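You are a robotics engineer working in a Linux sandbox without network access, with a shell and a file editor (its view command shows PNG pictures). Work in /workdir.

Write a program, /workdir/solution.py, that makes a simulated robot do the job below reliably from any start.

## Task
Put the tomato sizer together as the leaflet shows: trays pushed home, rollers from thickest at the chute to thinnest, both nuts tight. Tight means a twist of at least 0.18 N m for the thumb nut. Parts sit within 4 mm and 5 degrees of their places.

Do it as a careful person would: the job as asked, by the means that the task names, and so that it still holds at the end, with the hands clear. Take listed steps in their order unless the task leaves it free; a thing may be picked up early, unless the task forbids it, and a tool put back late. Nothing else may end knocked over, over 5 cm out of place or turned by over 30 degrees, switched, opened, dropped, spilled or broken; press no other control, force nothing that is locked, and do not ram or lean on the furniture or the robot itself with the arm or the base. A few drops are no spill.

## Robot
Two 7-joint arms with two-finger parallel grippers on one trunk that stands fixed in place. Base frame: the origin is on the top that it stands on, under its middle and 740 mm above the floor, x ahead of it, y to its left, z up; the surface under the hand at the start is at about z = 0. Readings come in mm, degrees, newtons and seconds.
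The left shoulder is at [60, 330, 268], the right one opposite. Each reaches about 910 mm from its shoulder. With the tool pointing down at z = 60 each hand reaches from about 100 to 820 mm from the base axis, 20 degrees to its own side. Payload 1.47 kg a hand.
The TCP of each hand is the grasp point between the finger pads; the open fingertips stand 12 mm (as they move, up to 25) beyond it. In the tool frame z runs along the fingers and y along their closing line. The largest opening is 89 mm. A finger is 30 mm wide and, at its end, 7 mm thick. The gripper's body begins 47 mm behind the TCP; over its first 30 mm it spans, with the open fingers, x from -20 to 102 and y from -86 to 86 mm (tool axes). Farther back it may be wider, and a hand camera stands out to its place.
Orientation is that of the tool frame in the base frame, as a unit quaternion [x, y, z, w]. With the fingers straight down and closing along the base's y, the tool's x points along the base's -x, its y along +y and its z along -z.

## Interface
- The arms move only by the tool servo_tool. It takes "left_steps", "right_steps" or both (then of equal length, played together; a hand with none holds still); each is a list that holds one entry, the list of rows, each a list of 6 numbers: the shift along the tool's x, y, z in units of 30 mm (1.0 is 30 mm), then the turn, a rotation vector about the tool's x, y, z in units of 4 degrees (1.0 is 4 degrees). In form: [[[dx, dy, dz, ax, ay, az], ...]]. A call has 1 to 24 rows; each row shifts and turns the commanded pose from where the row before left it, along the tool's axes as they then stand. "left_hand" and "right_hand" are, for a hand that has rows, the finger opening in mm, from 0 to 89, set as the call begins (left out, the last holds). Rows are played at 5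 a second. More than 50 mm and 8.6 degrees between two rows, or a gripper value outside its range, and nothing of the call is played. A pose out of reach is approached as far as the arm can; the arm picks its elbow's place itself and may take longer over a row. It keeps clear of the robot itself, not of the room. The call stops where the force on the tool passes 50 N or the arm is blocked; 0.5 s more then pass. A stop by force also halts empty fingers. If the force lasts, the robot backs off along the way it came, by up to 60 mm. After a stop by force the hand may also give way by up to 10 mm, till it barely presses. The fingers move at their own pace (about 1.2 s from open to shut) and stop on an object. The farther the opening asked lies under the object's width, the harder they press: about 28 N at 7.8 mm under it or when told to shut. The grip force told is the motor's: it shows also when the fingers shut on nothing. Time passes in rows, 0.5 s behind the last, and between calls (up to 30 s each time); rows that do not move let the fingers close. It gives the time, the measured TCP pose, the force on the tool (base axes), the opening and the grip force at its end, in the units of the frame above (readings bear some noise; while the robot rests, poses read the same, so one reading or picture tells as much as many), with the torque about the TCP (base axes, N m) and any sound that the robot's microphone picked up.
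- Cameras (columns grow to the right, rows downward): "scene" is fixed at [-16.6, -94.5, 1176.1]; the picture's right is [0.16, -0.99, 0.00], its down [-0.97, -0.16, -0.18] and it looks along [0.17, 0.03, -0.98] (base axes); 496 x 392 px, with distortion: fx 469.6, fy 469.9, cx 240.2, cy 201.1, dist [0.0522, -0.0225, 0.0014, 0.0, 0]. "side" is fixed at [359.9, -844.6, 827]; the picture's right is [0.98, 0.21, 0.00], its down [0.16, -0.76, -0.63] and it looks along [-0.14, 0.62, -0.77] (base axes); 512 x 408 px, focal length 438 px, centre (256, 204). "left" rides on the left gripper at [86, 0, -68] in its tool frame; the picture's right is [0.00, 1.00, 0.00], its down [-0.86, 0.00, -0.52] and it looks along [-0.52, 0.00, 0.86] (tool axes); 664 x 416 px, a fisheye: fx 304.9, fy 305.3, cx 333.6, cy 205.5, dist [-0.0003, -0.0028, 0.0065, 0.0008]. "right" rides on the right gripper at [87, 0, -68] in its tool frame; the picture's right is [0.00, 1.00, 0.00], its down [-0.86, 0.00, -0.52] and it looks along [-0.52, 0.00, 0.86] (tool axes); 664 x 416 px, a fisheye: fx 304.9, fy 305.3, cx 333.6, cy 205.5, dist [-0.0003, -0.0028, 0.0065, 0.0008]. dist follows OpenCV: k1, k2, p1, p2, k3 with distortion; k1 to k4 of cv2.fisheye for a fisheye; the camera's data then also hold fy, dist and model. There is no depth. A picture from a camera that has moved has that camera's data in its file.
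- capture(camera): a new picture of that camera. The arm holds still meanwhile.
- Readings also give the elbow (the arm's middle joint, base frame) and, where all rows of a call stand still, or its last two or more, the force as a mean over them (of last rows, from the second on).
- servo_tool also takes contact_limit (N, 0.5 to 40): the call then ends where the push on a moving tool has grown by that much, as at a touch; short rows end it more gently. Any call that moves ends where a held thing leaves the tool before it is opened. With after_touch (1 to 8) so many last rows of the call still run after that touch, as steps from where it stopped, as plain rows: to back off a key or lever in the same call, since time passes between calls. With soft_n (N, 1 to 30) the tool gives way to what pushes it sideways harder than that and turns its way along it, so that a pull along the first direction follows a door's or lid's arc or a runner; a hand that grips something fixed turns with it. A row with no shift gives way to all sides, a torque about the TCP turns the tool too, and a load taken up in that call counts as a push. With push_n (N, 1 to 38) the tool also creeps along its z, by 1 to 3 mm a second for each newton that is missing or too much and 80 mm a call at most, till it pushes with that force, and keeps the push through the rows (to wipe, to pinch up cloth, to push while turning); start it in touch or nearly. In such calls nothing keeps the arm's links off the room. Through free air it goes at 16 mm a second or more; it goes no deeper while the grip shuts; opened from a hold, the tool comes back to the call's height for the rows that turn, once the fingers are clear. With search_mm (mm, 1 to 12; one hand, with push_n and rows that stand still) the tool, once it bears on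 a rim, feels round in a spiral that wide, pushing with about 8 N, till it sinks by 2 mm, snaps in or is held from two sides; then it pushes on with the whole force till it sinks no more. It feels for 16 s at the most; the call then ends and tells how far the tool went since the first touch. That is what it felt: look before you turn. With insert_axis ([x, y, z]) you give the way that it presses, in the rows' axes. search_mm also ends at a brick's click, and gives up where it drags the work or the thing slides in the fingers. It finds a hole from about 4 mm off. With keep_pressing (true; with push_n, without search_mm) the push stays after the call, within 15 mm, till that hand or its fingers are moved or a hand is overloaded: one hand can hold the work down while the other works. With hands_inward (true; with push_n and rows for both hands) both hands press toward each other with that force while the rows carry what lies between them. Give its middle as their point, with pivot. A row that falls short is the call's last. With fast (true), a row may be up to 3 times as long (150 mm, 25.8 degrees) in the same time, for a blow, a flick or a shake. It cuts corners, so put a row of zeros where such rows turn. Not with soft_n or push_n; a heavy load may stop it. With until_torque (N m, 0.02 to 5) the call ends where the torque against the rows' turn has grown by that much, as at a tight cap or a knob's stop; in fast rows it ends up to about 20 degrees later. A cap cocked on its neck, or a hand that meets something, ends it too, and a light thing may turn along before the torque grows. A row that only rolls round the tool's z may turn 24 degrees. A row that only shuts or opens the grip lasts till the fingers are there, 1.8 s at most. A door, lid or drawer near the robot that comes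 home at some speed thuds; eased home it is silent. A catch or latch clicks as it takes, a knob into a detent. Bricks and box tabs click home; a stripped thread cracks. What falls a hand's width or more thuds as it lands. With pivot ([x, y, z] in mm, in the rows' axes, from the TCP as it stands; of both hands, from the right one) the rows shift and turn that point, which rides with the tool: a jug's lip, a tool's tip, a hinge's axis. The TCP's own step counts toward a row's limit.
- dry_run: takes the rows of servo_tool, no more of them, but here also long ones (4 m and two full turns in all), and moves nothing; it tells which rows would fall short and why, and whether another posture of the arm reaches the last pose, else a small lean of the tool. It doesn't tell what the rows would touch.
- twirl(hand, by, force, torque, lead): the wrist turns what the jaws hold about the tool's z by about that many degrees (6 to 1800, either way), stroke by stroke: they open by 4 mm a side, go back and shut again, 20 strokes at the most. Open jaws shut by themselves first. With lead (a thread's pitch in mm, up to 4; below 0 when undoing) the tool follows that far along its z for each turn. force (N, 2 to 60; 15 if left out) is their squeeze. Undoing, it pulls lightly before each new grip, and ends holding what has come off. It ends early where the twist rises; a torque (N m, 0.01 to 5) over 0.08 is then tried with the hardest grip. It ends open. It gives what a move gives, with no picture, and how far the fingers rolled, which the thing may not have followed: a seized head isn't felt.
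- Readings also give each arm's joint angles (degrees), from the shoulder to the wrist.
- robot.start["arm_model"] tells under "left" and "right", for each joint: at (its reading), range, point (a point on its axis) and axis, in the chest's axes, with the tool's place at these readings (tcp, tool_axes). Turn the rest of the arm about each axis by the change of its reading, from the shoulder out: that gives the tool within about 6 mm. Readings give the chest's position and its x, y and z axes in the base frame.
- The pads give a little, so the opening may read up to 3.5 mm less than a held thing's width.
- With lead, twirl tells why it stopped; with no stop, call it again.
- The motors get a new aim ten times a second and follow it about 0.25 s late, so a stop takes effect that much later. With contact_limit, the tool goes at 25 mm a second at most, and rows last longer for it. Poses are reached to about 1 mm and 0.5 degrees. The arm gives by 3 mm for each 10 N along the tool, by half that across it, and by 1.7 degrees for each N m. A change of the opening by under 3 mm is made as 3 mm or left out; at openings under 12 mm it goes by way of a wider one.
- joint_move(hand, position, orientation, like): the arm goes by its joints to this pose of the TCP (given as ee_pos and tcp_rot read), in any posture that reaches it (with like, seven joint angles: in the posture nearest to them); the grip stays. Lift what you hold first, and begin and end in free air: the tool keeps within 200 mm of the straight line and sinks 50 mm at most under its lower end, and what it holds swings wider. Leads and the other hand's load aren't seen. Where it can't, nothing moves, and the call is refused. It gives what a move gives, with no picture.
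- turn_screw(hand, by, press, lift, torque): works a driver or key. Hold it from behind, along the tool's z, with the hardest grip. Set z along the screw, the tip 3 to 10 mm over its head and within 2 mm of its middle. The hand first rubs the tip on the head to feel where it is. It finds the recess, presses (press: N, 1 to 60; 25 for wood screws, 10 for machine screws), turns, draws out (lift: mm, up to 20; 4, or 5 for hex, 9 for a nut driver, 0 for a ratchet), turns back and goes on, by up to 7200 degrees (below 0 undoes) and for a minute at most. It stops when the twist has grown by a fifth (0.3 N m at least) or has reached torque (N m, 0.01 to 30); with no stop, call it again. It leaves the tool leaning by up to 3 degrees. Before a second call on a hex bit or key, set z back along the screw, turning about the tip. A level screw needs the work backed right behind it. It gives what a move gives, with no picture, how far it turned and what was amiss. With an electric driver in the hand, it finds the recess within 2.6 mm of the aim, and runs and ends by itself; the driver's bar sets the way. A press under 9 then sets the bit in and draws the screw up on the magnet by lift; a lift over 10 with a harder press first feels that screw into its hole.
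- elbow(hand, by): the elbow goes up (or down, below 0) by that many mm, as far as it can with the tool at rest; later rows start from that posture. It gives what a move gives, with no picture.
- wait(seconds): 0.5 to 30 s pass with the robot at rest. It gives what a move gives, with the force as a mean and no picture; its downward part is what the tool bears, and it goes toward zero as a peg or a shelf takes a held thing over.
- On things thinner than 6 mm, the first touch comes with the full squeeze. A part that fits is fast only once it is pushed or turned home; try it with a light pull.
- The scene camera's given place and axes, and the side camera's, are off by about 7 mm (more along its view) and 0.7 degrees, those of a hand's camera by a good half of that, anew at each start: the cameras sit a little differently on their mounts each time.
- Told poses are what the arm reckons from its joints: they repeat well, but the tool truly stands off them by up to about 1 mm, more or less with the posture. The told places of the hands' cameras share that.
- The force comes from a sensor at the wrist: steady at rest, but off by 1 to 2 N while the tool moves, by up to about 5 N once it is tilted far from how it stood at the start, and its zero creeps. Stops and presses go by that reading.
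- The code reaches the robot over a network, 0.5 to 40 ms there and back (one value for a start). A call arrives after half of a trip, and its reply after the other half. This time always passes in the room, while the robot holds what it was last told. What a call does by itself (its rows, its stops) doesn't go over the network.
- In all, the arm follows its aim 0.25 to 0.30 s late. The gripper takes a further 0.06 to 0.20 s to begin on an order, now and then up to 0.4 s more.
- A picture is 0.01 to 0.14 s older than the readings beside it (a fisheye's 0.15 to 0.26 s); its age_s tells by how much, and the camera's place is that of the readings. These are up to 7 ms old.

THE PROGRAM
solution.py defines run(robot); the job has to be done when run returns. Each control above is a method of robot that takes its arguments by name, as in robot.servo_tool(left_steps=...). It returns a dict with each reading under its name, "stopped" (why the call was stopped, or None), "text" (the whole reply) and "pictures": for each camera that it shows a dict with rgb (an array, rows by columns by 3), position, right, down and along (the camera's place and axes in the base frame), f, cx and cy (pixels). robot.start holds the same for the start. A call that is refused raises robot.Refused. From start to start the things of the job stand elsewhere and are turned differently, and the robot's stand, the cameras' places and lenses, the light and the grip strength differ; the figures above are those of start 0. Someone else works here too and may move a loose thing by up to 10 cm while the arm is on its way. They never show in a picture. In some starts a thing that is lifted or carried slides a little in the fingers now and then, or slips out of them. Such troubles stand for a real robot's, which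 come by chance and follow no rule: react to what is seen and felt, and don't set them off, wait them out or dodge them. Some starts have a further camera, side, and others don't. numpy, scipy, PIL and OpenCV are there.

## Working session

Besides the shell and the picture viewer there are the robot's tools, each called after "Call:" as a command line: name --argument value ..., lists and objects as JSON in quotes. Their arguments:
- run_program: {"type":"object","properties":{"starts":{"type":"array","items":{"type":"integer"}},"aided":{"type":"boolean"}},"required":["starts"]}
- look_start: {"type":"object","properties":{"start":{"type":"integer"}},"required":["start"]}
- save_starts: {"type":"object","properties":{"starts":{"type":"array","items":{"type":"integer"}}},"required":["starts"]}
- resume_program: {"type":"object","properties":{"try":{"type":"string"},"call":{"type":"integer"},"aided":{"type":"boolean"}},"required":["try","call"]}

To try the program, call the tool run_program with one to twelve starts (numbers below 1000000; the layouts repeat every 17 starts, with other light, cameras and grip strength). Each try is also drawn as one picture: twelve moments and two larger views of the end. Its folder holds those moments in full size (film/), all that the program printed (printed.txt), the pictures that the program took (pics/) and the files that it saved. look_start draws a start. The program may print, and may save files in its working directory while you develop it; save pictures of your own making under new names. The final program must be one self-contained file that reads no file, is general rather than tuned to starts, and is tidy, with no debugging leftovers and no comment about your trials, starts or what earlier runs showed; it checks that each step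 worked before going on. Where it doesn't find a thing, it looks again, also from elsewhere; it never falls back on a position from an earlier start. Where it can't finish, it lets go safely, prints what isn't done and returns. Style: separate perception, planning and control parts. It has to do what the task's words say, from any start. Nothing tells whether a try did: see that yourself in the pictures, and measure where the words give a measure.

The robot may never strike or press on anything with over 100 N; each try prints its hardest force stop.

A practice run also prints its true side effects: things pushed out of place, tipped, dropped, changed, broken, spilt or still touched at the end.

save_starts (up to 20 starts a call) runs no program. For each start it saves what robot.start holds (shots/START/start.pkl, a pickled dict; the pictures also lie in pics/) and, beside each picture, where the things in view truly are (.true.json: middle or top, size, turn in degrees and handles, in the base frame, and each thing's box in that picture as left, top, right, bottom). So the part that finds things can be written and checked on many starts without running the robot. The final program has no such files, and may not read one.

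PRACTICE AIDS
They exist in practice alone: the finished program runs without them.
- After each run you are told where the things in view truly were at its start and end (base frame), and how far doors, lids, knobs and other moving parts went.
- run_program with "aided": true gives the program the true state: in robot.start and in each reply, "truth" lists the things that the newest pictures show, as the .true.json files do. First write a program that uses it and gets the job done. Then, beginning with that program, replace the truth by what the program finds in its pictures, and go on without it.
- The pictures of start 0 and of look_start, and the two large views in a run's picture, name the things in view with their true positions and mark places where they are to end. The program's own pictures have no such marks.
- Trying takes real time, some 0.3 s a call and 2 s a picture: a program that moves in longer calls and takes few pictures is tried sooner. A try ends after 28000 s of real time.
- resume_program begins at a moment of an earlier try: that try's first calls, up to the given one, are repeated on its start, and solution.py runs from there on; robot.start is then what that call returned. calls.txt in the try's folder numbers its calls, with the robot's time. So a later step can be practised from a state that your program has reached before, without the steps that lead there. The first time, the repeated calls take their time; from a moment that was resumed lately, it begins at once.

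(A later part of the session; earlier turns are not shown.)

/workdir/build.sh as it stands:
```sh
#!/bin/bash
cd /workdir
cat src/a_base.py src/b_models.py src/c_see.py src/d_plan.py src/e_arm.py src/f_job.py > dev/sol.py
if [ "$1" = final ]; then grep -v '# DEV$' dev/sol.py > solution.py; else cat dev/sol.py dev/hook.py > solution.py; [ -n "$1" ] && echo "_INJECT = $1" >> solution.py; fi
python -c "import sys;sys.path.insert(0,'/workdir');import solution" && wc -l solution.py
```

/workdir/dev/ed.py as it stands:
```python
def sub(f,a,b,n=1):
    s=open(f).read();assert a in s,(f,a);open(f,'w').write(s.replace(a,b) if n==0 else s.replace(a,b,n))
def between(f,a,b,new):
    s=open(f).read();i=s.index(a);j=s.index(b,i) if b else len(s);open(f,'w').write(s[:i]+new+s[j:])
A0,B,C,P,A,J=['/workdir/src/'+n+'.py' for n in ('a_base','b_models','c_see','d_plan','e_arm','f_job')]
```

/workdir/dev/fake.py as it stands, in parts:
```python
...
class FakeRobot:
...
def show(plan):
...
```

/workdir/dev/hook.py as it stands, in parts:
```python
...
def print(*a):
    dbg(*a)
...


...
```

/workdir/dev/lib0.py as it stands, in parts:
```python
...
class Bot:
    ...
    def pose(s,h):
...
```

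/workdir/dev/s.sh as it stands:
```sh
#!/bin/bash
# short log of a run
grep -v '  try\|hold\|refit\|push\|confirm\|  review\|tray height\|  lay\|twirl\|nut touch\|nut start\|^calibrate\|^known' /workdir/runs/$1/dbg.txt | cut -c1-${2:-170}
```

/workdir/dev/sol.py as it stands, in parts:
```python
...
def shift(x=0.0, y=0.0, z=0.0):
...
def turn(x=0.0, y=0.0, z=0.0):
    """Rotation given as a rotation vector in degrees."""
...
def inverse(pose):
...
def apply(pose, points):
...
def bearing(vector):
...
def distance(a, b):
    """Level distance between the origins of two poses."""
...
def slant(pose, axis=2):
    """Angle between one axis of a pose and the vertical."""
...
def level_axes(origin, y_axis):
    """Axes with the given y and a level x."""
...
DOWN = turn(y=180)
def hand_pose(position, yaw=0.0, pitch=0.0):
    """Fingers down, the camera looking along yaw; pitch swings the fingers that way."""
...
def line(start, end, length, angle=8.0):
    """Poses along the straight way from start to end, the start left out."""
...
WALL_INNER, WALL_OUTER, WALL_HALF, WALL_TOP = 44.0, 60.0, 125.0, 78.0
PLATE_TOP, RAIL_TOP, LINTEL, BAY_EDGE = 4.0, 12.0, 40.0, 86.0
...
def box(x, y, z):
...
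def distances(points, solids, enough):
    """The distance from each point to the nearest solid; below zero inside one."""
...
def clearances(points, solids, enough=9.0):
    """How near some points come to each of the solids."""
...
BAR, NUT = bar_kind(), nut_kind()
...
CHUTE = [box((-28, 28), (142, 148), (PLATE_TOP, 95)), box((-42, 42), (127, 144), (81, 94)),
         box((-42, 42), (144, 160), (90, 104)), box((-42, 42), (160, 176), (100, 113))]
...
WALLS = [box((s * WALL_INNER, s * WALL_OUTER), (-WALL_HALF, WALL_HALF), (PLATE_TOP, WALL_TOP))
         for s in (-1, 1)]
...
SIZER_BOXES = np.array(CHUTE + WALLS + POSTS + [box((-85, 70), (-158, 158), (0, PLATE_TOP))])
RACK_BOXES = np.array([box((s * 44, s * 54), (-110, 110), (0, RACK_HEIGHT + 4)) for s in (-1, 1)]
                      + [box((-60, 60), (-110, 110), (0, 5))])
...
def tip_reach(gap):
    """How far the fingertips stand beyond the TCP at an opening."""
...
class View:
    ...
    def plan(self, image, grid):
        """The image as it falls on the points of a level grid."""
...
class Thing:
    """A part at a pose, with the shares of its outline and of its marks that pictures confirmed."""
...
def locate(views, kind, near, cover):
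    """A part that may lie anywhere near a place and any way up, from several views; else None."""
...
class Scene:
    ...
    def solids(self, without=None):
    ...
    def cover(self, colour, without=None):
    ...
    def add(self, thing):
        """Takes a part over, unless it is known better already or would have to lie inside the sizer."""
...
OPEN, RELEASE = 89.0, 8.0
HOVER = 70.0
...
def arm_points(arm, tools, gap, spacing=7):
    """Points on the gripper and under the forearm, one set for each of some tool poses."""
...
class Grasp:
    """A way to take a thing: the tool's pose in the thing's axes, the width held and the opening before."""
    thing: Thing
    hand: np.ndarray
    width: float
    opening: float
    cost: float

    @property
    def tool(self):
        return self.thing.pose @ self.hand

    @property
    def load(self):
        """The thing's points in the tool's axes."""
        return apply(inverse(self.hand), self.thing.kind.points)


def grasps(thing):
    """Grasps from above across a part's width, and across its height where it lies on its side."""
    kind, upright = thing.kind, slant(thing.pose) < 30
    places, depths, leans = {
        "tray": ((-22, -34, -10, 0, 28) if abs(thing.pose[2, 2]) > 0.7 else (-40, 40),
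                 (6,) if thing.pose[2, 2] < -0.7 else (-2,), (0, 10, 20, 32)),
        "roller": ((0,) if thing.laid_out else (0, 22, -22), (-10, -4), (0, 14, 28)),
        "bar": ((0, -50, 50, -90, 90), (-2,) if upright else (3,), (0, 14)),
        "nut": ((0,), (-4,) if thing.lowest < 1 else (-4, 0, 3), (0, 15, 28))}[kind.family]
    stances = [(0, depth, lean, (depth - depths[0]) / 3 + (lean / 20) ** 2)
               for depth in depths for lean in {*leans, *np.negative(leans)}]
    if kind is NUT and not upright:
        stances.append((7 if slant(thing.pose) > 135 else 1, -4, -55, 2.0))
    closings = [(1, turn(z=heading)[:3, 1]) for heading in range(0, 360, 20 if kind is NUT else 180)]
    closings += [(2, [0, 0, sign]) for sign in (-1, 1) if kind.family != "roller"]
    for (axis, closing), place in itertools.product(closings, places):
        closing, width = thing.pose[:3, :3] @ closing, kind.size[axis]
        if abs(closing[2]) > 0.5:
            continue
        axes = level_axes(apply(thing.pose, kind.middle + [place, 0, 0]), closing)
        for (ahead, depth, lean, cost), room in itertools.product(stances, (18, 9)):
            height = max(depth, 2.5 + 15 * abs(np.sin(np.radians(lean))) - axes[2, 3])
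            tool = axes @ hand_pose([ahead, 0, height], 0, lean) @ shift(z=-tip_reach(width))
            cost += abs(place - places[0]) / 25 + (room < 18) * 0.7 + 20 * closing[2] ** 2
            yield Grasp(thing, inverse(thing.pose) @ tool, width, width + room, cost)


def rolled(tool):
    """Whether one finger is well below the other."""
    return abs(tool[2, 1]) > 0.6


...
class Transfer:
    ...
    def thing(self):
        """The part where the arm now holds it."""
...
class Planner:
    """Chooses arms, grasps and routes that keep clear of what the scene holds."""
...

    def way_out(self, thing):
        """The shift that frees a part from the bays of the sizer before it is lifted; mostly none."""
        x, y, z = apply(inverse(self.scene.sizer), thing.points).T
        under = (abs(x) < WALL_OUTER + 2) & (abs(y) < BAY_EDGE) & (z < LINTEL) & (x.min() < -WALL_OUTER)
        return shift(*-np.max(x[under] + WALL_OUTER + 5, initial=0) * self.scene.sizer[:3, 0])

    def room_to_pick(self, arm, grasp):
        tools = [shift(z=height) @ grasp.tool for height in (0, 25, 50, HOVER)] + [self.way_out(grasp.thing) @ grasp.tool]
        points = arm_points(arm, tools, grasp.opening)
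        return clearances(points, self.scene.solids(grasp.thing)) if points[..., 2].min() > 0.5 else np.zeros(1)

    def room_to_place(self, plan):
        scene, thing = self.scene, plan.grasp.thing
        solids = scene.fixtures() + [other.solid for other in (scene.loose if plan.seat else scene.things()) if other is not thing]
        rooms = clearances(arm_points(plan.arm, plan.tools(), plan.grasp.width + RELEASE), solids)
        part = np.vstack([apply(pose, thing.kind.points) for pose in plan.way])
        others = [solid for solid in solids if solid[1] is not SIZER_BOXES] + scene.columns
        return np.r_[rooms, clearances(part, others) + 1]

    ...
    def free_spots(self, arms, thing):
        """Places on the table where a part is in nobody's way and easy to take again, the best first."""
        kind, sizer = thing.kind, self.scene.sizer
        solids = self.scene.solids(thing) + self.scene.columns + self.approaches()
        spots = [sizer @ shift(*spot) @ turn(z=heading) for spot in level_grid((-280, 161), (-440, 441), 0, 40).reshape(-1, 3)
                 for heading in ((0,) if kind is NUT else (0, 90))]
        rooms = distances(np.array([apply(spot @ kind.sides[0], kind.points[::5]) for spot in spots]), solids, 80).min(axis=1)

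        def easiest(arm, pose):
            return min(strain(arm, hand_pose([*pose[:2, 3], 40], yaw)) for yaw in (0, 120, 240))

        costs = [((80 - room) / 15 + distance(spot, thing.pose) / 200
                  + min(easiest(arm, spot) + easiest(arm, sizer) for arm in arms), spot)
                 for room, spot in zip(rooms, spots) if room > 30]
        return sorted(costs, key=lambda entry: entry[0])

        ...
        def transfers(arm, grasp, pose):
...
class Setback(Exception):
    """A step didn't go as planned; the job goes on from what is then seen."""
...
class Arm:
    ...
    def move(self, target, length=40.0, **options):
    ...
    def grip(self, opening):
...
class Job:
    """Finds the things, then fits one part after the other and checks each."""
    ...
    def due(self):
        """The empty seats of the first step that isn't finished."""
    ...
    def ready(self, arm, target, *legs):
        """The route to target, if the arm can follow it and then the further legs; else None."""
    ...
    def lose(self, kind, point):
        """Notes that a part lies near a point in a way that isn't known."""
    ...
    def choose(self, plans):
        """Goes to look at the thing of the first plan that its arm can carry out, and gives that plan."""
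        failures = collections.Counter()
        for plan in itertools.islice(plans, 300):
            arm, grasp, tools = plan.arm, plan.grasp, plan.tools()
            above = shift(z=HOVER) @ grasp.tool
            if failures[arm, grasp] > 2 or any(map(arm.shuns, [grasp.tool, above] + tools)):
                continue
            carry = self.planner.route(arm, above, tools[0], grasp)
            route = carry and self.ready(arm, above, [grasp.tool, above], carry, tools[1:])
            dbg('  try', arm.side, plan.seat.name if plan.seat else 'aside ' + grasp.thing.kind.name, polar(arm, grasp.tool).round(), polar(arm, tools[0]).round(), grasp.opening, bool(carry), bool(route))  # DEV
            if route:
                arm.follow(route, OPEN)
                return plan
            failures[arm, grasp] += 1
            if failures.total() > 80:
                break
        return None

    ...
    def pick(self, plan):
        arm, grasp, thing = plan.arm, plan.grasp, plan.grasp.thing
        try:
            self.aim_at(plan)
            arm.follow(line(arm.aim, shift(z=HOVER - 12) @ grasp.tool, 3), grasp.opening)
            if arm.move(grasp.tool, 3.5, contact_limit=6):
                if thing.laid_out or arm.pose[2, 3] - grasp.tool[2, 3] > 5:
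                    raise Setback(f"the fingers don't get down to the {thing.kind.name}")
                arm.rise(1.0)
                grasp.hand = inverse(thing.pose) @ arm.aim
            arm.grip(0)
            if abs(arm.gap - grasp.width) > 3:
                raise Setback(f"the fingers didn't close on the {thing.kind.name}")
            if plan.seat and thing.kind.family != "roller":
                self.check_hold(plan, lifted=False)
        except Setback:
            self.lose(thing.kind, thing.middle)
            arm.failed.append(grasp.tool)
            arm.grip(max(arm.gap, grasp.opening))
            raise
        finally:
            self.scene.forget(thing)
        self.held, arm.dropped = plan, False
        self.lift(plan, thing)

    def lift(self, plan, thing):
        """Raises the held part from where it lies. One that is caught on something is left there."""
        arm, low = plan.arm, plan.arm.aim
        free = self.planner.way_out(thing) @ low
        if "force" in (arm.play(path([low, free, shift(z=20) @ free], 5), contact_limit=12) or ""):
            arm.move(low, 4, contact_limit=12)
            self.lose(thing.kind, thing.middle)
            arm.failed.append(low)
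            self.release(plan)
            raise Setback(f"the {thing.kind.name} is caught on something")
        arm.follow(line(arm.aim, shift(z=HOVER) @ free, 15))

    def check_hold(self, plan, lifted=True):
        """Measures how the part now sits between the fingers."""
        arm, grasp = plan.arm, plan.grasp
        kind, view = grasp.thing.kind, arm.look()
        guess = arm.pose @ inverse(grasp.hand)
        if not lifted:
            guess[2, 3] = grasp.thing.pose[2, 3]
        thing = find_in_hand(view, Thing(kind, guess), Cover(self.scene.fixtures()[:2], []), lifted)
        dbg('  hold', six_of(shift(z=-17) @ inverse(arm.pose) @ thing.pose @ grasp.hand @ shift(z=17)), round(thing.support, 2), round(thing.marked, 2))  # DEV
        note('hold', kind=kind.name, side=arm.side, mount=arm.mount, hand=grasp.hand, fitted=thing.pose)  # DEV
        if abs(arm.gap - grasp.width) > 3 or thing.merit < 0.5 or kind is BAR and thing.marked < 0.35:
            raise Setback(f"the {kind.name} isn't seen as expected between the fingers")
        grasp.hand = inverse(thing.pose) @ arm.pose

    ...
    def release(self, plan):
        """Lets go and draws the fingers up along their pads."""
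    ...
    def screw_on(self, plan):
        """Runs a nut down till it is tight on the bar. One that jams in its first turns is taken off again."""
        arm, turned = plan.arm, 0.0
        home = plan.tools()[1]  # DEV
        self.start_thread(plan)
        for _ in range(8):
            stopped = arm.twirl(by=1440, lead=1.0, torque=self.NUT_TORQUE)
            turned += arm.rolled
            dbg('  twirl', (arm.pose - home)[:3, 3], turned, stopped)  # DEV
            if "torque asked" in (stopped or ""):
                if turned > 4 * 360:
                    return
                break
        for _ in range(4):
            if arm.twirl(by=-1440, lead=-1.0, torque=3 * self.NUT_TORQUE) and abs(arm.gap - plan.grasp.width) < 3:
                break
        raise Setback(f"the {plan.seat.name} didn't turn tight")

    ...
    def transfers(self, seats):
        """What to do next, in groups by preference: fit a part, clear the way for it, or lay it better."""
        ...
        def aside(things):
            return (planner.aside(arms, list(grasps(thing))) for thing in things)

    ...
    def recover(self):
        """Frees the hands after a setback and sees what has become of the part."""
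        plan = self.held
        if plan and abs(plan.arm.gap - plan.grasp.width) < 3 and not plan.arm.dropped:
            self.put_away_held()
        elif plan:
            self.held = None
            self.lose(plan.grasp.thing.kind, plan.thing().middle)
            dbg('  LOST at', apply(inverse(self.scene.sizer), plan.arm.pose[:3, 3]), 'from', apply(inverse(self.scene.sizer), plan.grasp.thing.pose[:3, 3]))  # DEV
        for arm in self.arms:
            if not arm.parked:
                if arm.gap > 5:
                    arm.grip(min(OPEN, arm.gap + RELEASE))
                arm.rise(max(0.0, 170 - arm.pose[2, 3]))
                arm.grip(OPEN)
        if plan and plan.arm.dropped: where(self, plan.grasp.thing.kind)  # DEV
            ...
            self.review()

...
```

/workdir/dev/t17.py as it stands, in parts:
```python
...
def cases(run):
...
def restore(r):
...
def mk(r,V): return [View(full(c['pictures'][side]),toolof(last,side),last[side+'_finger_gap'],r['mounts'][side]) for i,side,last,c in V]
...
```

```bash
cd /workdir && dev/s.sh 028_start0 200 | tail -90
```

```text
PLAN back keeper bar right 936.0 #534
Trying again: dropped on purpose. #547
  LOST at [  63.9 -203.7  198.3] from [  15.6 -312.2    0.2] #547
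  TRUTH keeper bar [([58, -241, 18], 175), ([70, -305, 6], 0)] #553
lead keeper bar [ 415.8 -308.5    0. ] #553
  locate keeper bar 3 853 [ 405.8 -345.4   19.8] [ 407.  -345.9   19.2] 9 0.5 0.82 0.64 1.0 [(1.33, 9), (1.08, 87), (0.84, 56)] #568
PLAN back keeper bar right 987.1 #570
Trying again: dropped on purpose. #583
  LOST at [  93.5 -176.   248.5] from [  69.7 -304.4    0.2] #583
  TRUTH keeper bar [([-70, -246, 6], 180), ([25, -210, 8], 90)] #589
lead keeper bar [ 440.3 -278.     0. ] #589
  locate keeper bar 3 1188 [ 373.3 -314.1   13.1] [ 374.6 -314.9    8. ] 90 0.0 0.75 0.22 1.0 [(1.0, 90), (0.98, 90), (0.98, 77), (0.58, 0)] #604
  locate keeper bar 3 928 [ 278.9 -349.7   11.2] [ 279.4 -351.1    6. ] 0 -0.0 0.86 0.66 1.0 [(1.47, 0), (0.93, 90), (0.92, 90)] #604
lead keeper bar [ 372.7 -312.5    0. ] #604
  locate keeper bar 3 1207 [ 374.7 -315.5   12. ] [ 374.7 -314.8    8. ] 90 -0.0 0.81 0.17 1.0 [(1.03, 90), (0.56, 0)] #619
PLAN back keeper bar right 1066.3 #621
PLAN aside right 1099.6 #644
lead keeper bar [ 390.3 -424.7    0. ] #655
  locate keeper bar 3 1459 [ 392.5 -416.9   11.2] [ 391.4 -417.1    6. ] 0 -0.0 0.65 0.65 1.0 [(1.25, 0), (0.91, 90), (0.9, 90)] #671
PLAN front keeper bar right 1153.0 #673
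Trying again: the fingers didn't close on the keeper bar. #679
lead keeper bar [ 390.6 -415.8    0. ] #682
  locate keeper bar 3 1519 [ 437.8 -476.4   10.6] [ 438.2 -476.3    6. ] 0 -0.0 0.83 0.68 1.0 [(1.46, 0), (1.0, 90), (0.98, 90)] #698
PLAN front keeper bar right 1198.6 #700
PLAN back thumb nut left 1243.8 #726
Trying again: dropped on purpose. #739
  LOST at [127.2 284.4 124.6] from [127.9 284.5   0.2] #739
  TRUTH thumb nut [] #746
lead thumb nut [477.7 177.9   0. ] #746
  locate thumb nut 3 334 [416.5  79.2  16.2] [416.1  78.5  16.3] 131 0.5 0.89 0.57 1.0 [(1.11, 131), (0.91, 157), (0.89, 25), (0.88, 38)] #762
Trying again: no hand can take the thumb nut. #762
lead thumb nut [416.1  78.5   0. ] #765
  locate thumb nut 3 596 [410.3  81.7  16.5] [414.   79.3   8.5] 0 -0.0 0.78 0.0 1.0 [(0.86, 0), (0.54, 90)] #779
  locate thumb nut 3 275 [357.8  -3.   18.2] [361.7  -1.2  36.8] 41 25.3 0.25 0.0 1.0 [(0.25, 41), (0.22, 90), (0.2, 142), (0.19, 122)] #779
  locate thumb nut 3 99 [310.2  50.9 113.1] [313.7  55.2 115.2] 27 104.4 0.22 0.28 1.0 [(0.34, 27)] #779
  locate thumb nut 3 38 [314.3   6.9  68.4] [316.4   8.6  80.9] 98 66.3 0.5 0.9 1.0 [(0.86, 98), (0.66, 82), (0.44, 112)] #779
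lead thumb nut [477.7 177.9   0. ] #779
  locate thumb nut 3 226 [394.3  96.3  14. ] [395.2  94.4   8.5] 0 -0.0 1.0 0.65 1.0 [(1.34, 0), (1.1, 174), (0.87, 90), (0.7, 180)] #794
PLAN aside right 1397.3 #800
Trying again: there is no room to take the thumb nut. #803
lead thumb nut [393.1  93.7   0. ] #806
  locate thumb nut 3 210 [392.8  94.7  14.1] [395.3  93.9   8.5] 0 -0.0 1.0 0.65 1.0 [(1.34, 0), (1.14, 177), (0.85, 124), (0.78, 180)] #824
PLAN aside right 1476.5 #830
Trying again: there is no room to take the thumb nut. #833
lead thumb nut [393.   93.7   0. ] #836
  locate thumb nut 3 211 [393.6  93.6  12.9] [395.   94.    8.5] 0 -0.0 1.0 0.62 1.0 [(1.33, 0), (1.32, 0), (1.15, 175), (0.88, 167)] #854
PLAN aside left 1547.4 #857
lead thumb nut [467.3 215.6   0. ] #869
  locate thumb nut 3 234 [468.2 215.1  12. ] [467.8 216.5   8.5] 0 0.0 1.0 0.6 1.0 [(1.32, 0), (1.31, 0), (0.73, 180), (0.71, 180)] #884
PLAN back thumb nut left 1606.0 #886
PLAN aside left 1800.5 #916
Trying again: the part slipped out of the left hand. #922
lead thumb nut [410.4  78.8   0. ] #925
  locate thumb nut 3 301 [409.3  67.4  13.1] [407.6  69.3   8.5] 180 -0.0 0.97 0.85 1.0 [(1.39, 180), (1.38, 180), (0.97, 0)] #940
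PLAN aside left 1849.6 #942
Trying again: the fingers didn't close on the thumb nut. #948
lead thumb nut [407.8  69.6   0. ] #951
  locate thumb nut 3 312 [410.4  67.2  12.4] [408.1  68.8   8.5] 180 0.0 1.0 0.7 1.0 [(1.36, 180), (1.35, 180), (0.9, 0)] #966
PLAN aside left 1899.2 #968
lead thumb nut [427.5 175.4   0. ] #980
  locate thumb nut 3 169 [428.  175.7  13.7] [427.2 175.7  13.5] 90 0.0 1.0 0.37 1.0 [(1.23, 90), (0.7, 0), (0.64, 90), (0.6, 90)] #995
PLAN aside left 1960.3 #997
lead thumb nut [467.3 215.6   0. ] #1008
  locate thumb nut 3 187 [467.9 215.1  13.8] [467.3 215.2  13.5] 90 0.0 1.0 0.38 1.0 [(1.23, 90), (0.65, 90), (0.65, 0), (0.62, 90)] #1023
PLAN aside left 2019.1 #1026
lead thumb nut [427.5 175.4   0. ] #1038
  locate thumb nut 3 237 [427.4 172.6  12.6] [426.2 172.7   8.5] 0 -0.0 0.99 0.58 1.0 [(1.31, 0), (1.29, 0), (1.28, 0)] #1053
PLAN front thumb nut left 2083.3 #1056
Trying again: dropped on purpose. #1069
  LOST at [ 78.4 276.9 166.8] from [ 78.3 277.5   0.2] #1069
  untwist left [-72.7 -29.2  -1.7 129.2  -0.8  80.    0.7] None #1075
  TRUTH thumb nut [] #1077
lead thumb nut [430.5 173.6   0. ] #1077
  locate thumb nut 3 278 [396.2 290.3  10.1] [398.3 294.4   8.5] 180 0.0 0.89 1.0 1.0 [(1.37, 180), (0.89, 0), (0.79, 0), (0.76, 90)] #1093
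PLAN aside left 2148.0 #1095
Trying again: the fingers didn't close on the thumb nut. #1101
lead thumb nut [398.1 294.4   0. ] #1104
  locate thumb nut 3 206 [395.5 294.4  10.7] [396.5 294.6   8.5] 180 0.0 1.0 0.68 1.0 [(1.35, 180), (0.75, 0), (0.74, 0), (0.51, 90)] #1119
PLAN aside left 2194.7 #1121
lead thumb nut [427.5 175.4   0. ] #1133
  locate thumb nut 3 172 [430.8 174.5  14.6] [429.3 175.2  13.5] 90 0.0 1.0 0.48 1.0 [(1.27, 90), (0.72, 0), (0.7, 90), (0.7, 0)] #1148
PLAN aside left 2253.5 #1150
lead thumb nut [467.3 215.6   0. ] #1161
  locate thumb nut 3 181 [469.1 215.4  14. ] [468.2 215.8  13.5] 90 0.0 1.0 0.35 1.0 [(1.22, 90), (0.7, 90), (0.6, 90), (0.58, 0)] #1176
PLAN aside left 2312.1 #1179
lead thumb nut [427.5 175.4   0. ] #1191
  locate thumb nut 3 242 [428.2 175.2  12.6] [427.1 175.5   8.5] 0 -0.0 1.0 0.5 1.0 [(1.28, 0), (1.27, 0), (0.78, 180)] #1206
PLAN front thumb nut left 2370.7 #1208
  untwist right [-72.7 -29.2  -1.9 129.3  -1.1  79.8   0.8] None #1254
The sizer is put together. #1254
```

```bash
cd /workdir && ./build.sh && cd dev && cat t13.py && cat > t23.py <<'E'
from fake import *
th=Thing(NUT,NUT.sides[1])
for g in grasps(th):
    if slant(g.tool@DOWN)>50 and g.opening>40 and abs(g.tool[1,1])>0.99:
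        t=tip_reach(27)
        print(apply(g.tool,[[15,0,t],[-15,0,t],[0,0,t],[0,0,0],[86,0,-68]]).round(1).tolist())
E
python t23.py; cd ..; python dev/h.py calls 028_start10 819 856
```

```text
2275 solution.py
from fake import *
run=sys.argv[1]
cases=[(9,NUT,turn(180)),(9,NUT,turn(0,90)),(9,NUT,turn(z=70)@turn(0,90)),(9,NUT,turn(z=200)@turn(0,70)),(7,BAR,turn(z=30)@turn(90)),(0,TRAYS[0],turn(z=30)@turn(90)),(0,TRAYS[0],turn(z=60)@turn(180)),(3,ROLLERS[0],turn(z=20)),(6,ROLLERS[3],turn(z=20))]
for k,kind,P in cases:
    job=scene_of(run);fit_up_to(job,k);S=job.scene
    old=S.known(kind)[0]
    spot=job.planner.free_spots(job.arms,old)[3][1]
    old.pose=tidy_pose(kind,shift(*spot[:2,3])@kind.settled(P))
    for o in S.known(kind)[1:]: S.forget(o)
    print('==',kind.name,round(slant(old.pose)),spot[:2,3].round())
    for move in range(5):
        t0=time.time();seats=next(filter(None,map(job.waiting,STEPS)))[:1];plan=None
        for plans in job.transfers(seats):
            for p in itertools.islice(plans,60):
                if job.planner.route(p.arm,shift(z=HOVER)@p.grasp.tool,p.tools()[0],p.grasp): plan=p;break
            if plan: break
        print('  ',round(time.time()-t0,1),plan and show(plan))
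        if not plan or plan.seat: break
        plan.grasp.thing.pose=tidy_pose(plan.grasp.thing.kind,plan.grasp.thing.kind.settled(plan.way[-1]))
[[1.6, 0.0, 27.1], [-15.6, -0.0, 2.5], [-7.0, 0.0, 14.8], [-27.4, 0.0, 29.1], [-33.8, 0.0, 138.5]]
[[-1.6, 0.0, 27.1], [15.6, 0.0, 2.5], [7.0, 0.0, 14.8], [27.4, 0.0, 29.1], [33.8, 0.0, 138.5]]
819 wait 0 {'seconds': 0.5} 1344.9 [499.3, -361.6, 100.9] [0.6, -0.5, 1.0] 88.8 [  8  13  -8 123 -10  56 144] []
820 capture {'camera': 'right'}
821 servo_tool 5 {'right_hand': 36.0} 1346.6 [499.8, -361.1, 88.5] [0.4, 0.2, 0.1] 35.7 [  8  14  -8 123 -10  55 144] []
822 servo_tool 17 {'contact_limit': 6} 1350.5 [500.4, -361.7, 30.5] [0.6, 0.3, 0.3] 35.7 [  8  21  -8 124 -10  46 145] []
823 servo_tool 1 {'right_hand': 0.0} 1351.8 [500.5, -361.7, 30.7] [0.6, 0.1, 0.7] 27.5 [  8  21  -8 124 -10  46 145] []
824 servo_tool 6 {'contact_limit': 12} 1353.5 [500.5, -361.3, 50.8] [0.3, 0.3, 0.0] 27.5 [  8  19  -8 124 -10  49 144] []
825 servo_tool 4 {} 1354.9 [500.2, -361.2, 100.7] [0.6, 0.3, -0.1] 27.5 [  9  13  -8 122 -10  56 143] []
826 servo_tool 19 {} 1359.2 [476.0, -169.5, 70.2] [0.7, 0.4, -0.2] 27.5 [ 20   9   5 137 -29  32  94] []
827 servo_tool 23 {'contact_limit': 3.0} 1364.5 [475.8, -169.7, 30.5] [0.4, 0.5, 0.6] 27.5 [ 21  15   3 137 -34  27 100] ["stopped in row 23 (right hand): the force on the tool changed by as much as was asked; the commanded pose now lies on the row's line, as far along as the tool got"]
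828 servo_tool 1 {'right_hand': 35.0} 1365.9 [475.8, -169.7, 30.5] [0.6, 0.4, 0.2] 34.9 [ 21  15   3 137 -34  27 100] []
829 servo_tool 5 {} 1367.5 [474.7, -170.1, 100.8] [0.7, 0.3, 0.1] 34.9 [ 20   4   6 137 -25  36  91] []
830 dry_run 24 {} ['every row is in reach']
831 servo_tool 24 {'right_hand': 89.0} 1373.8 [484.2, -176.1, 135.2] [0.5, 0.2, 0.1] 88.8 [ 13   3   6 130   5  47 -85] []
832 servo_tool 9 {'right_hand': 89.0} 1376.2 [486.8, -178.4, 147.2] [0.4, 0.3, 0.0] 88.8 [  12    3    8  128    0   50 -130] []
833 wait 0 {'seconds': 0.5} 1377.2 [486.8, -178.4, 147.1] [0.5, 0.1, 0.0] 88.8 [  12    3    8  128    0   50 -130] []
834 capture {'camera': 'right'}
835 dry_run 12 {} ['every row is in reach']
836 servo_tool 12 {'right_hand': 89.0} 1380.2 [480.0, -182.2, 147.0] [0.4, 0.6, 0.3] 88.8 [ 13   2   7 129   0  49 -71] []
837 wait 0 {'seconds': 0.5} 1381.2 [480.0, -182.1, 147.1] [0.5, 0.6, 0.2] 88.8 [ 13   2   7 129   0  49 -71] []
838 capture {'camera': 'right'}
839 dry_run 24 {} ['every row is in reach']
840 servo_tool 24 {'right_hand': 89.0} 1386.7 [480.2, -170.1, 147.4] [0.4, 0.2, 0.0] 88.8 [ 16   2   5 128   0  49  78] []
841 servo_tool 6 {'right_hand': 89.0} 1388.4 [479.9, -167.6, 147.0] [0.3, 0.3, 0.1] 88.8 [ 16   2   5 128   0  49 111] []
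842 wait 0 {'seconds': 0.5} 1389.4 [479.9, -167.6, 147.0] [0.3, 0.3, 0.1] 88.8 [ 16   2   5 128   0  49 111] []
843 capture {'camera': 'right'}
844 note examine
845 dry_run 23 {} ['every row is in reach']
846 servo_tool 15 {'right_hand': 89.0} 1402.8 [465.0, -151.9, 99.4] [0.6, 0.4, 0.4] 88.8 [ 38  19  10 127 -61  70 144] []
847 wait 0 {'seconds': 0.5} 1403.8 [465.0, -152.0, 99.4] [0.6, 0.3, 0.3] 88.8 [ 38  19  10 127 -61  70 144] []
848 capture {'camera': 'right'}
849 servo_tool 5 {'right_hand': 45.0} 1405.5 [465.3, -151.5, 86.8] [0.8, 0.5, 0.5] 44.7 [ 38  20   9 126 -62  70 146] []
850 servo_tool 17 {'contact_limit': 6} 1409.4 [465.5, -152.3, 29.0] [0.6, 0.6, 0.5] 44.7 [ 38  29   8 124 -66  67 152] []
851 servo_tool 1 {'right_hand': 0.0} 1410.9 [465.5, -152.3, 28.9] [0.5, 0.6, 0.5] 0.0 [ 38  29   8 124 -66  67 152] []
852 servo_tool 1 {'right_hand': 45.0} 1412.6 [465.5, -152.3, 28.8] [0.5, 0.5, 0.5] 44.7 [ 38  29   8 124 -66  67 152] []
853 servo_tool 1 {'right_hand': 52.7} 1413.6 [465.5, -152.3, 28.8] [0.7, 0.6, 0.4] 52.7 [ 38  29   8 124 -66  67 152] []
854 servo_tool 8 {} 1415.7 [465.1, -152.1, 170.3] [0.6, 0.3, 0.2] 52.7 [ 38  10  10 126 -57  75 136] []
855 servo_tool 1 {'right_hand': 89.0} 1417.2 [465.9, -152.8, 170.3] [0.6, 0.3, 0.3] 88.8 [ 38  10  10 126 -57  75 136] []
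```

```bash
cd /workdir/dev && cp -r ../src src_v2 && cat > e14.py <<'E'
from ed import *
# models
sub(B,'''RACK_BOXES = np.array(''','''SHELTERS = np.array([box((-WALL_OUTER, -WALL_INNER), (-BAY_EDGE, BAY_EDGE), (0, LINTEL)), box((-43, 43), (124, 177), (0, 80))])
UPRIGHTS = np.array([CHUTE[0], WALLS[1], box((-WALL_OUTER, -WALL_INNER), (-BAY_EDGE, BAY_EDGE), (LINTEL, WALL_TOP))]
                    + [box((-WALL_OUTER, -WALL_INNER), (s * BAY_EDGE, s * WALL_HALF), (0, WALL_TOP)) for s in (-1, 1)])
RACK_BOXES = np.array(''')
# grasps
sub(P,'''    """A way to take a thing: the tool's pose in the thing's axes, the width held and the opening before."""
    thing: Thing
    hand: np.ndarray
    width: float
    opening: float
    cost: float
''','''    """A way to take a thing: the tool's pose in the thing's axes, the width held and the opening before.

    The hand comes from straight above, or (lengthwise) along its fingers.
    """
    thing: Thing
    hand: np.ndarray
    width: float
    opening: float
    cost: float
    lengthwise: bool = False
''')
sub(P,'''        return apply(inverse(self.hand), self.thing.kind.points)
''','''        return apply(inverse(self.hand), self.thing.kind.points)

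    def before(self, way=HOVER):
        """The tool's pose that far before the grasp."""
        return self.tool @ shift(z=-way) if self.lengthwise else shift(z=way) @ self.tool

    def holds(self, gap):
        return abs(gap - self.width) < min(3.0, 0.6 * self.width)
''')
sub(P,"stances.append((7 if slant(thing.pose) > 135 else 1, -4, -55, 2.0))","stances.append((-9 if slant(thing.pose) > 135 else -1, -4, -55, 2.0))")
sub(P,'''def rolled(tool):''','''def handles(kind):
    """Places for a pinch: point, closing direction, width, and the cone (axis, angle) in which the hand has to be."""
    x_axis, y_axis, z_axis = np.eye(3)
    if kind is NUT:
        return [((0, 0, 11), turn(z=heading)[:3, 1], kind.size[1], z_axis, 180) for heading in range(0, 180, 20)]
    if kind.family == "roller":
        return [((x, 0, 0), turn(x=roll)[:3, 1], width, np.sign(x) * x_axis, cone) for roll in (0, 15, -15, 30, -30)
                for x, width, cone in [(s * 60, 8, 95) for s in (-1, 1)] + [(x, kind.size[1], 180) for x in (0, 30, -30)]]
    across = [(kind.middle + share * kind.size[0] * x_axis, np.eye(3)[axis], kind.size[axis], z_axis, 180)
              for share in (0, 0.22, -0.22, 0.44, -0.44) for axis in (1, 2)]
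    if kind is BAR:
        return across
    return across + [((x, s * 23.5, 27), y_axis, 3, z_axis, 50 - abs(x)) for x in (0, 25, -25) for s in (-1, 1)] + [
        ((51.5, 0, 27), x_axis, 3, z_axis, 25), ((-72, 0, 23), y_axis, 9, -x_axis, 95)]


def odd_grasps(thing):
    """Grasps for a part in a tight place: by a wall, a tab, an axle or an end, and from well aslant."""
    for (point, closing, width, side, cone), sign in itertools.product(handles(thing.kind), (-1, 1)):
        axes = level_axes(apply(thing.pose, point), sign * thing.pose[:3, :3] @ closing)
        for lean in (0, 15, -15, 30, -30, -45, -58) if abs(axes[2, 1]) < 0.55 else ():
            spare = axes[2, 3] - thing.lowest - 2.5
            past = np.clip(spare, 3, 7)
            sine, cosine = np.sin(np.radians(lean)), np.cos(np.radians(lean))
            aside = np.clip(15 - (spare - past * cosine) / (abs(sine) + 1e-6), 0, 11) * -np.sign(lean)
            tool = axes @ hand_pose([0, 0, 0], 0, lean) @ shift(aside, 0, past - tip_reach(width))
            hand = inverse(thing.pose) @ tool
            if -hand[:3, 2] @ side >= np.cos(np.radians(cone)):
                cost = 6 + (lean / 30) ** 2 + 10 * axes[2, 1] ** 2 + np.linalg.norm(point - thing.kind.middle) / 40
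                yield from (Grasp(thing, hand, width, width + room, cost + (room < 18), True) for room in (18, 9))


def rolled(tool):''')
between(P,'    def way_out(self, thing):','    def room_to_place','''    def way_out(self, thing):
        """The shortest level shift that takes a part out from under the lintel or the chute; mostly none."""
        sizer, points = self.scene.sizer, thing.points
        if distances(points, [(sizer, SHELTERS)], 9).min() > 4:
            return np.eye(4)
        ways = np.arange(0, 141, 5)[:, None, None] * np.vstack([sizer[:3, :2].T, -sizer[:3, :2].T])
        walls, shelters = (distances(points + ways[:, :, None], [(sizer, boxes)], 5).min(axis=2) for boxes in (UPRIGHTS, SHELTERS))
        passable = np.logical_and.accumulate(walls > min(walls[0, 0], 0) - 1.5)
        return shift(*next(iter(ways[passable & (shelters > 4)]), ()))

    def room_to_pick(self, arm, grasp):
        free = self.way_out(grasp.thing) @ grasp.tool
        tools = [grasp.before(way) for way in (0, 25, 50)] + [shift(z=height) @ free for height in (0, 35, HOVER)]
        points = np.vstack([*arm_points(arm, tools, grasp.opening),
                            *arm_points(arm, [grasp.before(), shift(z=50) @ grasp.before()], OPEN)])
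        return clearances(points, self.scene.solids(grasp.thing)) if points[:, 2].min() > 0.5 else np.zeros(1)

''')
sub(P,"for room, spot in zip(rooms, spots) if room > 30]","for room, spot in zip(rooms, spots) if room > 30 and (distance(spot, thing.pose) > 50 or not thing.laid_out)]")
# job
sub(J,'''            above = shift(z=HOVER) @ grasp.tool
            if failures''','''            above = grasp.before()
            if failures''')
sub(J,'''            carry = self.planner.route(arm, above, tools[0], grasp)
            route = carry and self.ready(arm, above, [grasp.tool, above], carry, tools[1:])''','''            lifted = shift(z=HOVER) @ self.planner.way_out(grasp.thing) @ grasp.tool
            carry = self.planner.route(arm, lifted, tools[0], grasp)
            route = carry and self.ready(arm, above, [grasp.tool, lifted], carry, tools[1:])''')
sub(J,"line(arm.aim, shift(z=HOVER - 12) @ grasp.tool, 3)","line(arm.aim, grasp.before(HOVER - 12), 3)")
sub(J,'''                if thing.laid_out or arm.pose[2, 3] - grasp.tool[2, 3] > 5:''','''                if plan.seat or np.linalg.norm((arm.pose - grasp.tool)[:3, 3]) > 5:''')
sub(J,'''            if abs(arm.gap - grasp.width) > 3:
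                raise Setback(f"the fingers didn't''','''            if not grasp.holds(arm.gap):
                raise Setback(f"the fingers didn't''')
sub(J,'''        except Setback:
            self.lose(thing.kind, thing.middle)
            arm.failed.append(grasp.tool)
            arm.grip(max(arm.gap, grasp.opening))
            raise
''','''        except Setback:
            self.back_off(plan, thing)
            raise
''')
sub(J,'''    def lift(self, plan, thing):''','''    def back_off(self, plan, thing):
        """Leaves a part that couldn't be taken, by the way that the hand came."""
        arm, grasp, self.held = plan.arm, plan.grasp, None
        self.lose(thing.kind, thing.middle)
        arm.failed.append(grasp.tool)
        arm.grip(max(arm.gap, grasp.opening))
        if grasp.lengthwise:
            arm.move(grasp.before(), 12)

    def lift(self, plan, thing):''')
sub(J,'''            self.lose(thing.kind, thing.middle)
            arm.failed.append(low)
            self.release(plan)
''','''            self.back_off(plan, thing)
''')
sub(J,"if abs(arm.gap - grasp.width) > 3 or thing.merit","if not grasp.holds(arm.gap) or thing.merit")
sub(J,"and abs(arm.gap - plan.grasp.width) < 3:","and plan.grasp.holds(arm.gap):")
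sub(J,"if plan and abs(plan.arm.gap - plan.grasp.width) < 3 and not","if plan and plan.grasp.holds(plan.arm.gap) and not")
sub(J,"planner.aside(arms, list(grasps(thing)))","planner.aside(arms, [*grasps(thing), *odd_grasps(thing)])")
E
python e14.py && cd .. && ./build.sh && cd dev && python t13.py 019_start4; sed -n 1,200p t17.py
```

```text
2333 solution.py
== thumb nut 180 [481. 164.]
   1.4 ('left', 'aside', 'grasp slant', 28, 'w', np.float64(27.0), np.float64(45.0), '-> slant', 90, 'tool', 62, 'fall', np.float64(-0.1), 'at', [395.0, 158.0], 'settles', 90)
   0.6 ('left', 'aside', 'grasp slant', 28, 'w', np.float64(27.0), np.float64(45.0), '-> slant', 0, 'tool', 62, 'fall', np.float64(5.8), 'at', [401.0, 164.0], 'settles', 0)
   2.1 ('right', 'seat', 'grasp slant', 0, 'w', np.float64(27.0), np.float64(45.0), '-> slant', 0, 'tool', 0, 'fall', np.float64(89.9), 'at', [452.0, -156.0], 'settles', 0)
== thumb nut 90 [481. 164.]
   0.8 ('left', 'aside', 'grasp slant', 28, 'w', np.float64(27.0), np.float64(45.0), '-> slant', 0, 'tool', 62, 'fall', np.float64(5.8), 'at', [441.0, 204.0], 'settles', 0)
   4.2 ('left', 'seat', 'grasp slant', 0, 'w', np.float64(27.0), np.float64(45.0), '-> slant', 0, 'tool', 0, 'fall', np.float64(89.9), 'at', [452.0, -156.0], 'settles', 0)
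== thumb nut 90 [481. 164.]
   0.8 ('left', 'aside', 'grasp slant', 28, 'w', np.float64(27.0), np.float64(45.0), '-> slant', 0, 'tool', 62, 'fall', np.float64(5.8), 'at', [441.0, 204.0], 'settles', 0)
   4.3 ('left', 'seat', 'grasp slant', 0, 'w', np.float64(27.0), np.float64(45.0), '-> slant', 0, 'tool', 0, 'fall', np.float64(89.9), 'at', [452.0, -156.0], 'settles', 0)
== thumb nut 90 [481. 164.]
   0.7 ('right', 'aside', 'grasp slant', 28, 'w', np.float64(27.0), np.float64(45.0), '-> slant', 0, 'tool', 62, 'fall', np.float64(5.8), 'at', [480.0, 124.0], 'settles', 0)
   2.1 ('right', 'seat', 'grasp slant', 0, 'w', np.float64(27.0), np.float64(45.0), '-> slant', 0, 'tool', 0, 'fall', np.float64(89.9), 'at', [452.0, -156.0], 'settles', 0)
== keeper bar 90 [ 318. -476.]
   0.6 ('right', 'aside', 'grasp slant', 0, 'w', np.float64(12.0), np.float64(30.0), '-> slant', 42, 'tool', 48, 'fall', np.float64(-0.1), 'at', [318.0, -472.0], 'settles', 0)
   0.2 ('right', 'seat', 'grasp slant', 0, 'w', np.float64(16.0), np.float64(34.0), '-> slant', 0, 'tool', 0, 'fall', np.float64(77.9), 'at', [452.0, -156.0], 'settles', 0)
== green tray 90 [ 158. -555.]
   0.5 ('right', 'aside', 'grasp slant', 0, 'w', np.float64(34.0), np.float64(52.0), '-> slant', 42, 'tool', 48, 'fall', np.float64(-0.1), 'at', [118.0, -606.0], 'settles', 0)
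   0.2 ('right', 'seat', 'grasp slant', 0, 'w', np.float64(50.0), np.float64(68.0), '-> slant', 0, 'tool', 0, 'fall', np.float64(3.9), 'at', [324.0, -98.0], 'settles', 0)
== green tray 180 [ 158. -555.]
   3.1 ('right', 'aside', 'grasp slant', 0, 'w', np.float64(50.0), np.float64(68.0), '-> slant', 122, 'tool', 58, 'fall', np.float64(-0.1), 'at', [118.0, -569.0], 'settles', 90)
   0.5 ('right', 'aside', 'grasp slant', 0, 'w', np.float64(34.0), np.float64(52.0), '-> slant', 42, 'tool', 48, 'fall', np.float64(-0.1), 'at', [118.0, -606.0], 'settles', 0)
   0.2 ('right', 'seat', 'grasp slant', 0, 'w', np.float64(50.0), np.float64(68.0), '-> slant', 0, 'tool', 0, 'fall', np.float64(3.9), 'at', [324.0, -98.0], 'settles', 0)
== thickest roller 0 [521. 204.]
   0.4 ('left', 'seat', 'grasp slant', 0, 'w', np.float64(40.0), np.float64(58.0), '-> slant', 0, 'tool', 0, 'fall', np.float64(49.9), 'at', [400.0, -72.0], 'settles', 0)
== thinnest roller 0 [481. 244.]
   0.8 ('right', 'seat', 'grasp slant', 14, 'w', np.float64(22.0), np.float64(40.0), '-> slant', 0, 'tool', 14, 'fall', np.float64(58.9), 'at', [399.0, -240.0], 'settles', 0)
# replays every examine of some runs through locate
from fake import *
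import multiprocessing as mp
def cases(run):
    L=load(run);last=L[0][2];V=[]
    for i,(n,kw,r) in enumerate(L):
        if n=='capture': V.append((i,kw['camera'],last,r))
        elif n=='note':
            if kw=='examine': yield run,i,r,V[len(V)-r['views']:]
        elif 'left_ee_pos' in r: last=r
def restore(r):
    S=Scene([np.array([60,-330]),np.array([60,330])]);s=r['scene'];S.sizer,S.leaflet,S.rack=s['sizer'],s['leaflet'],s['rack']
    S.loose=[Thing(KINDS[n],p) for n,p in s['loose']];S.fitted={[t for t in SEATS if t.name==n][0]:None for n,p in s['fitted']}
    for seat,(n,p) in zip(list(S.fitted),s['fitted']): S.fitted[seat]=Thing(seat.kind,p)
    return S
def mk(r,V): return [View(full(c['pictures'][side]),toolof(last,side),last[side+'_finger_gap'],r['mounts'][side]) for i,side,last,c in V]
def one(c):
    run,i,r,V=c;out=[];sol.dbg=lambda *a:out.append(' '.join(map(str,a)))
    S=restore(r);views=mk(r,V);kind=KINDS[r['kind']];t0=time.time()
    t=len(views)>1 and locate(views,kind,r['target'],S.cover(kind.colour))
    T=[x for v in V for x in v[3].get('truth') or [] if x['name'].split()[-1]==kind.family and np.linalg.norm(np.array(x['centre'][:2])-r['target'][:2])<180]
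    ref=t.middle if t else r['target'];T=sorted(T,key=lambda x:np.linalg.norm(x['centre']-ref))[:1]
    return f"{run} {i} {kind.name} {time.time()-t0:.0f}s "+('OK' if t else 'NONE')+f" truth {[(np.round(x['centre']).tolist(),round(x['tilt'])) for x in T]}\n"+'\n'.join('     '+o.replace('locate '+kind.name,'') for o in out)
if __name__=="__main__":
    runs=[r.split('/')[-1] for a in sys.argv[1:] for r in sorted(glob.glob('/workdir/runs/'+a))]
    C=[c for run in runs for c in cases(run)]
    np.set_printoptions(precision=1)
    for o in mp.Pool(6).imap(one,C): print(o)
```

```bash
cd /workdir/dev && cat > e15.py <<'E'
from ed import *
sub(P,'''"nut": ((0,), (-4,) if thing.lowest < 1 else (-4, 0, 3), (0, 15, 28))}''','''"nut": ((0,), (-4,) if thing.lowest < 1 else (-4, 0, 3), (0, 15, 28) if upright else (0, 15))}''')
sub(P,'''        stances.append((-9 if slant(thing.pose) > 135 else -1, -4, -55, 2.0))
''','''        stances += [(-9, -4, -55, 1), (4, -4, 28, 2)] if slant(thing.pose) > 135 else [(-1, -4, -55, 1), (-6, -4, 28, 1)]
''')
E
python e15.py && cd .. && ./build.sh && cd dev && cat > t24.py <<'E'
# plans for the scenes of examine notes: RUN:n
from t17 import *
np.set_printoptions(precision=1,suppress=True,linewidth=200)
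def job_at(run,n):
    C=[c for c in cases(run) if c[1]<=n];_,i,r,V=C[-1]
    job=Job(FakeRobot(load(run)[0][2]));S=job.scene=restore(r);job.planner=Planner(S)
    for a in job.arms: a.sizer=S.sizer
    kind=KINDS[r['kind']];t=locate(mk(r,V),kind,r['target'],S.cover(kind.colour))
    if t: S.add(t)
    return job,t
def plan_of(job):
    seats=job.due();seats=seats if seats[0].kind.family=='tray' else seats[:1]
    for plans in job.transfers(seats):
        for p in itertools.islice(plans,60):
            if job.planner.route(p.arm,shift(z=HOVER)@job.planner.way_out(p.grasp.thing)@p.grasp.tool,p.tools()[0],p.grasp): return p
if __name__=='__main__':
  for a in sys.argv[1:]:
    run,n=a.split(':');job,t=job_at(run,int(n));t0=time.time();S=job.scene
    print(a,t and (t.kind.name,apply(inverse(S.sizer),t.middle),round(bearing((inverse(S.sizer)@t.pose)[:,0])),round(slant(t.pose))))
    p=plan_of(job)
    print('  ',round(time.time()-t0,1),p and (p.grasp.thing.kind.name,show(p),p.grasp.lengthwise,'tip',apply(p.grasp.hand,[0,0,24]),job.planner.way_out(p.grasp.thing)[:3,3],job.planner.room_to_pick(p.arm,p.grasp).min()))
E
for r in 028_start3 028_start6 021_start2 021_start5 028_start15; do echo $r; grep -n 'no hand\|Giving' ../runs/$r/dbg.txt | head -3; done; python t13.py 019_start4 | head -12
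```

```text
2333 solution.py
028_start3
266:Giving up: it takes too many tries. #1354
028_start6
67:Trying again: no hand can take the thickest roller. #352
70:Trying again: no hand can take the thickest roller. #370
73:Trying again: no hand can take the thickest roller. #388
021_start2
293:Trying again: no hand can take the keeper bar. #1424
301:Trying again: no hand can take the keeper bar. #1460
309:Trying again: no hand can take the keeper bar. #1493
021_start5
74:Trying again: no hand can take the thickest roller. #522
77:Trying again: no hand can take the thickest roller. #540
80:Trying again: no hand can take the thickest roller. #558
028_start15
205:Giving up: it takes too many tries. #953
== thumb nut 180 [481. 164.]
   2.1 ('left', 'aside', 'grasp slant', 28, 'w', np.float64(27.0), np.float64(45.0), '-> slant', 90, 'tool', 62, 'fall', np.float64(3.9), 'at', [395.0, 158.0], 'settles', 90)
   0.5 ('left', 'aside', 'grasp slant', 28, 'w', np.float64(27.0), np.float64(45.0), '-> slant', 0, 'tool', 62, 'fall', np.float64(-0.1), 'at', [401.0, 164.0], 'settles', 0)
   2.2 ('right', 'seat', 'grasp slant', 0, 'w', np.float64(27.0), np.float64(45.0), '-> slant', 0, 'tool', 0, 'fall', np.float64(89.9), 'at', [452.0, -156.0], 'settles', 0)
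== thumb nut 90 [481. 164.]
   0.8 ('left', 'aside', 'grasp slant', 28, 'w', np.float64(27.0), np.float64(45.0), '-> slant', 0, 'tool', 62, 'fall', np.float64(-0.1), 'at', [441.0, 204.0], 'settles', 0)
   4.2 ('left', 'seat', 'grasp slant', 0, 'w', np.float64(27.0), np.float64(45.0), '-> slant', 0, 'tool', 0, 'fall', np.float64(89.9), 'at', [452.0, -156.0], 'settles', 0)
== thumb nut 90 [481. 164.]
   0.8 ('left', 'aside', 'grasp slant', 28, 'w', np.float64(27.0), np.float64(45.0), '-> slant', 0, 'tool', 62, 'fall', np.float64(-0.1), 'at', [441.0, 204.0], 'settles', 0)
   4.2 ('left', 'seat', 'grasp slant', 0, 'w', np.float64(27.0), np.float64(45.0), '-> slant', 0, 'tool', 0, 'fall', np.float64(89.9), 'at', [452.0, -156.0], 'settles', 0)
== thumb nut 90 [481. 164.]
   0.7 ('right', 'aside', 'grasp slant', 28, 'w', np.float64(27.0), np.float64(45.0), '-> slant', 0, 'tool', 62, 'fall', np.float64(-0.1), 'at', [480.0, 124.0], 'settles', 0)
```

```bash
cd /workdir/dev && dev=1; ./s.sh 028_start3 120 | sed -n 8,24p; timeout 550 python t24.py 028_start3:400 028_start6:352 021_start2:1424 021_start5:522 028_start15:900 028_start0:762 028_start10:817 2>&1 | grep -v '  locate'
```

```text
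  locate red tray 3 5135 [ 280.9 -137.2   22.8] [ 281.4 -136.2   18.5] 3 0.2 0.82 0.75 1.0 [(1.12, 3), (0.96, 0), (0.95,
PLAN aside right 287.5 #147
PLAN aside right 346.1 #161
PLAN aside right 397.7 #174
PLAN aside right 449.4 #187
PLAN aside right 500.8 #200
PLAN aside right 552.9 #213
PLAN aside right 604.7 #226
PLAN aside right 656.3 #239
PLAN aside right 707.7 #252
PLAN aside right 759.5 #265
PLAN aside right 811.2 #278
PLAN aside right 863.2 #291
PLAN aside right 915.5 #304
PLAN aside right 966.9 #317
PLAN aside right 1019.3 #330
PLAN aside right 1071.4 #343
028_start3:400 ('red tray', array([-118.7,   18.8,   18.2]), 102, 3)
   27.5 ('red tray', ('right', 'aside', 'grasp slant', 3, 'w', 3, 21, '-> slant', 0, 'tool', 0, 'fall', np.float64(0.4), 'at', [279.0, -475.0], 'settles', 0), True, 'tip', array([-0. , 23.5, 20.4]), array([0., 0., 0.]), np.float64(9.0))
028_start6:352 ('thickest roller', array([-36.2, 183.1,  21.1]), -144, 4)
   36.2 None
021_start2:1424 ('keeper bar', array([ 84.8, -66.4,   5.9]), -86, 0)
   0.7 ('keeper bar', ('right', 'seat', 'grasp slant', 0, 'w', np.float64(16.0), np.float64(34.0), '-> slant', 0, 'tool', 0, 'fall', np.float64(78.1), 'at', [453.0, 45.0], 'settles', 0), False, 'tip', array([-0.,  0.,  5.]), array([0., 0., 0.]), np.float64(9.0))
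021_start5:522 ('thickest roller', array([-28.9, 191.8,  19.7]), -3, 0)
   29.7 None
028_start15:900 ('green tray', array([-27. ,  33.5,  36.8]), -90, 90)
   37.8 ('red tray', ('right', 'seat', 'grasp slant', 10, 'w', np.float64(50.0), np.float64(68.0), '-> slant', 0, 'tool', 10, 'fall', np.float64(4.4), 'at', [324.0, -213.0], 'settles', 0), False, 'tip', array([-22.3,   0. ,  13.6]), array([0., 0., 0.]), np.float64(9.0))
028_start0:762 ('thumb nut', array([ 68.2, 183.1,  16.4]), 146, 131)
   25.9 None
028_start10:817 ('thumb nut', array([95.2, 88.9,  8.4]), 83, 180)
   13.6 ('thumb nut', ('right', 'aside', 'grasp slant', 15, 'w', np.float64(27.0), np.float64(45.0), '-> slant', 180, 'tool', 15, 'fall', np.float64(0.1), 'at', [480.0, -175.0], 'settles', 180), True, 'tip', array([  2. , -11.1,  10.7]), array([0., 0., 0.]), np.float64(2.204775569961612))
```

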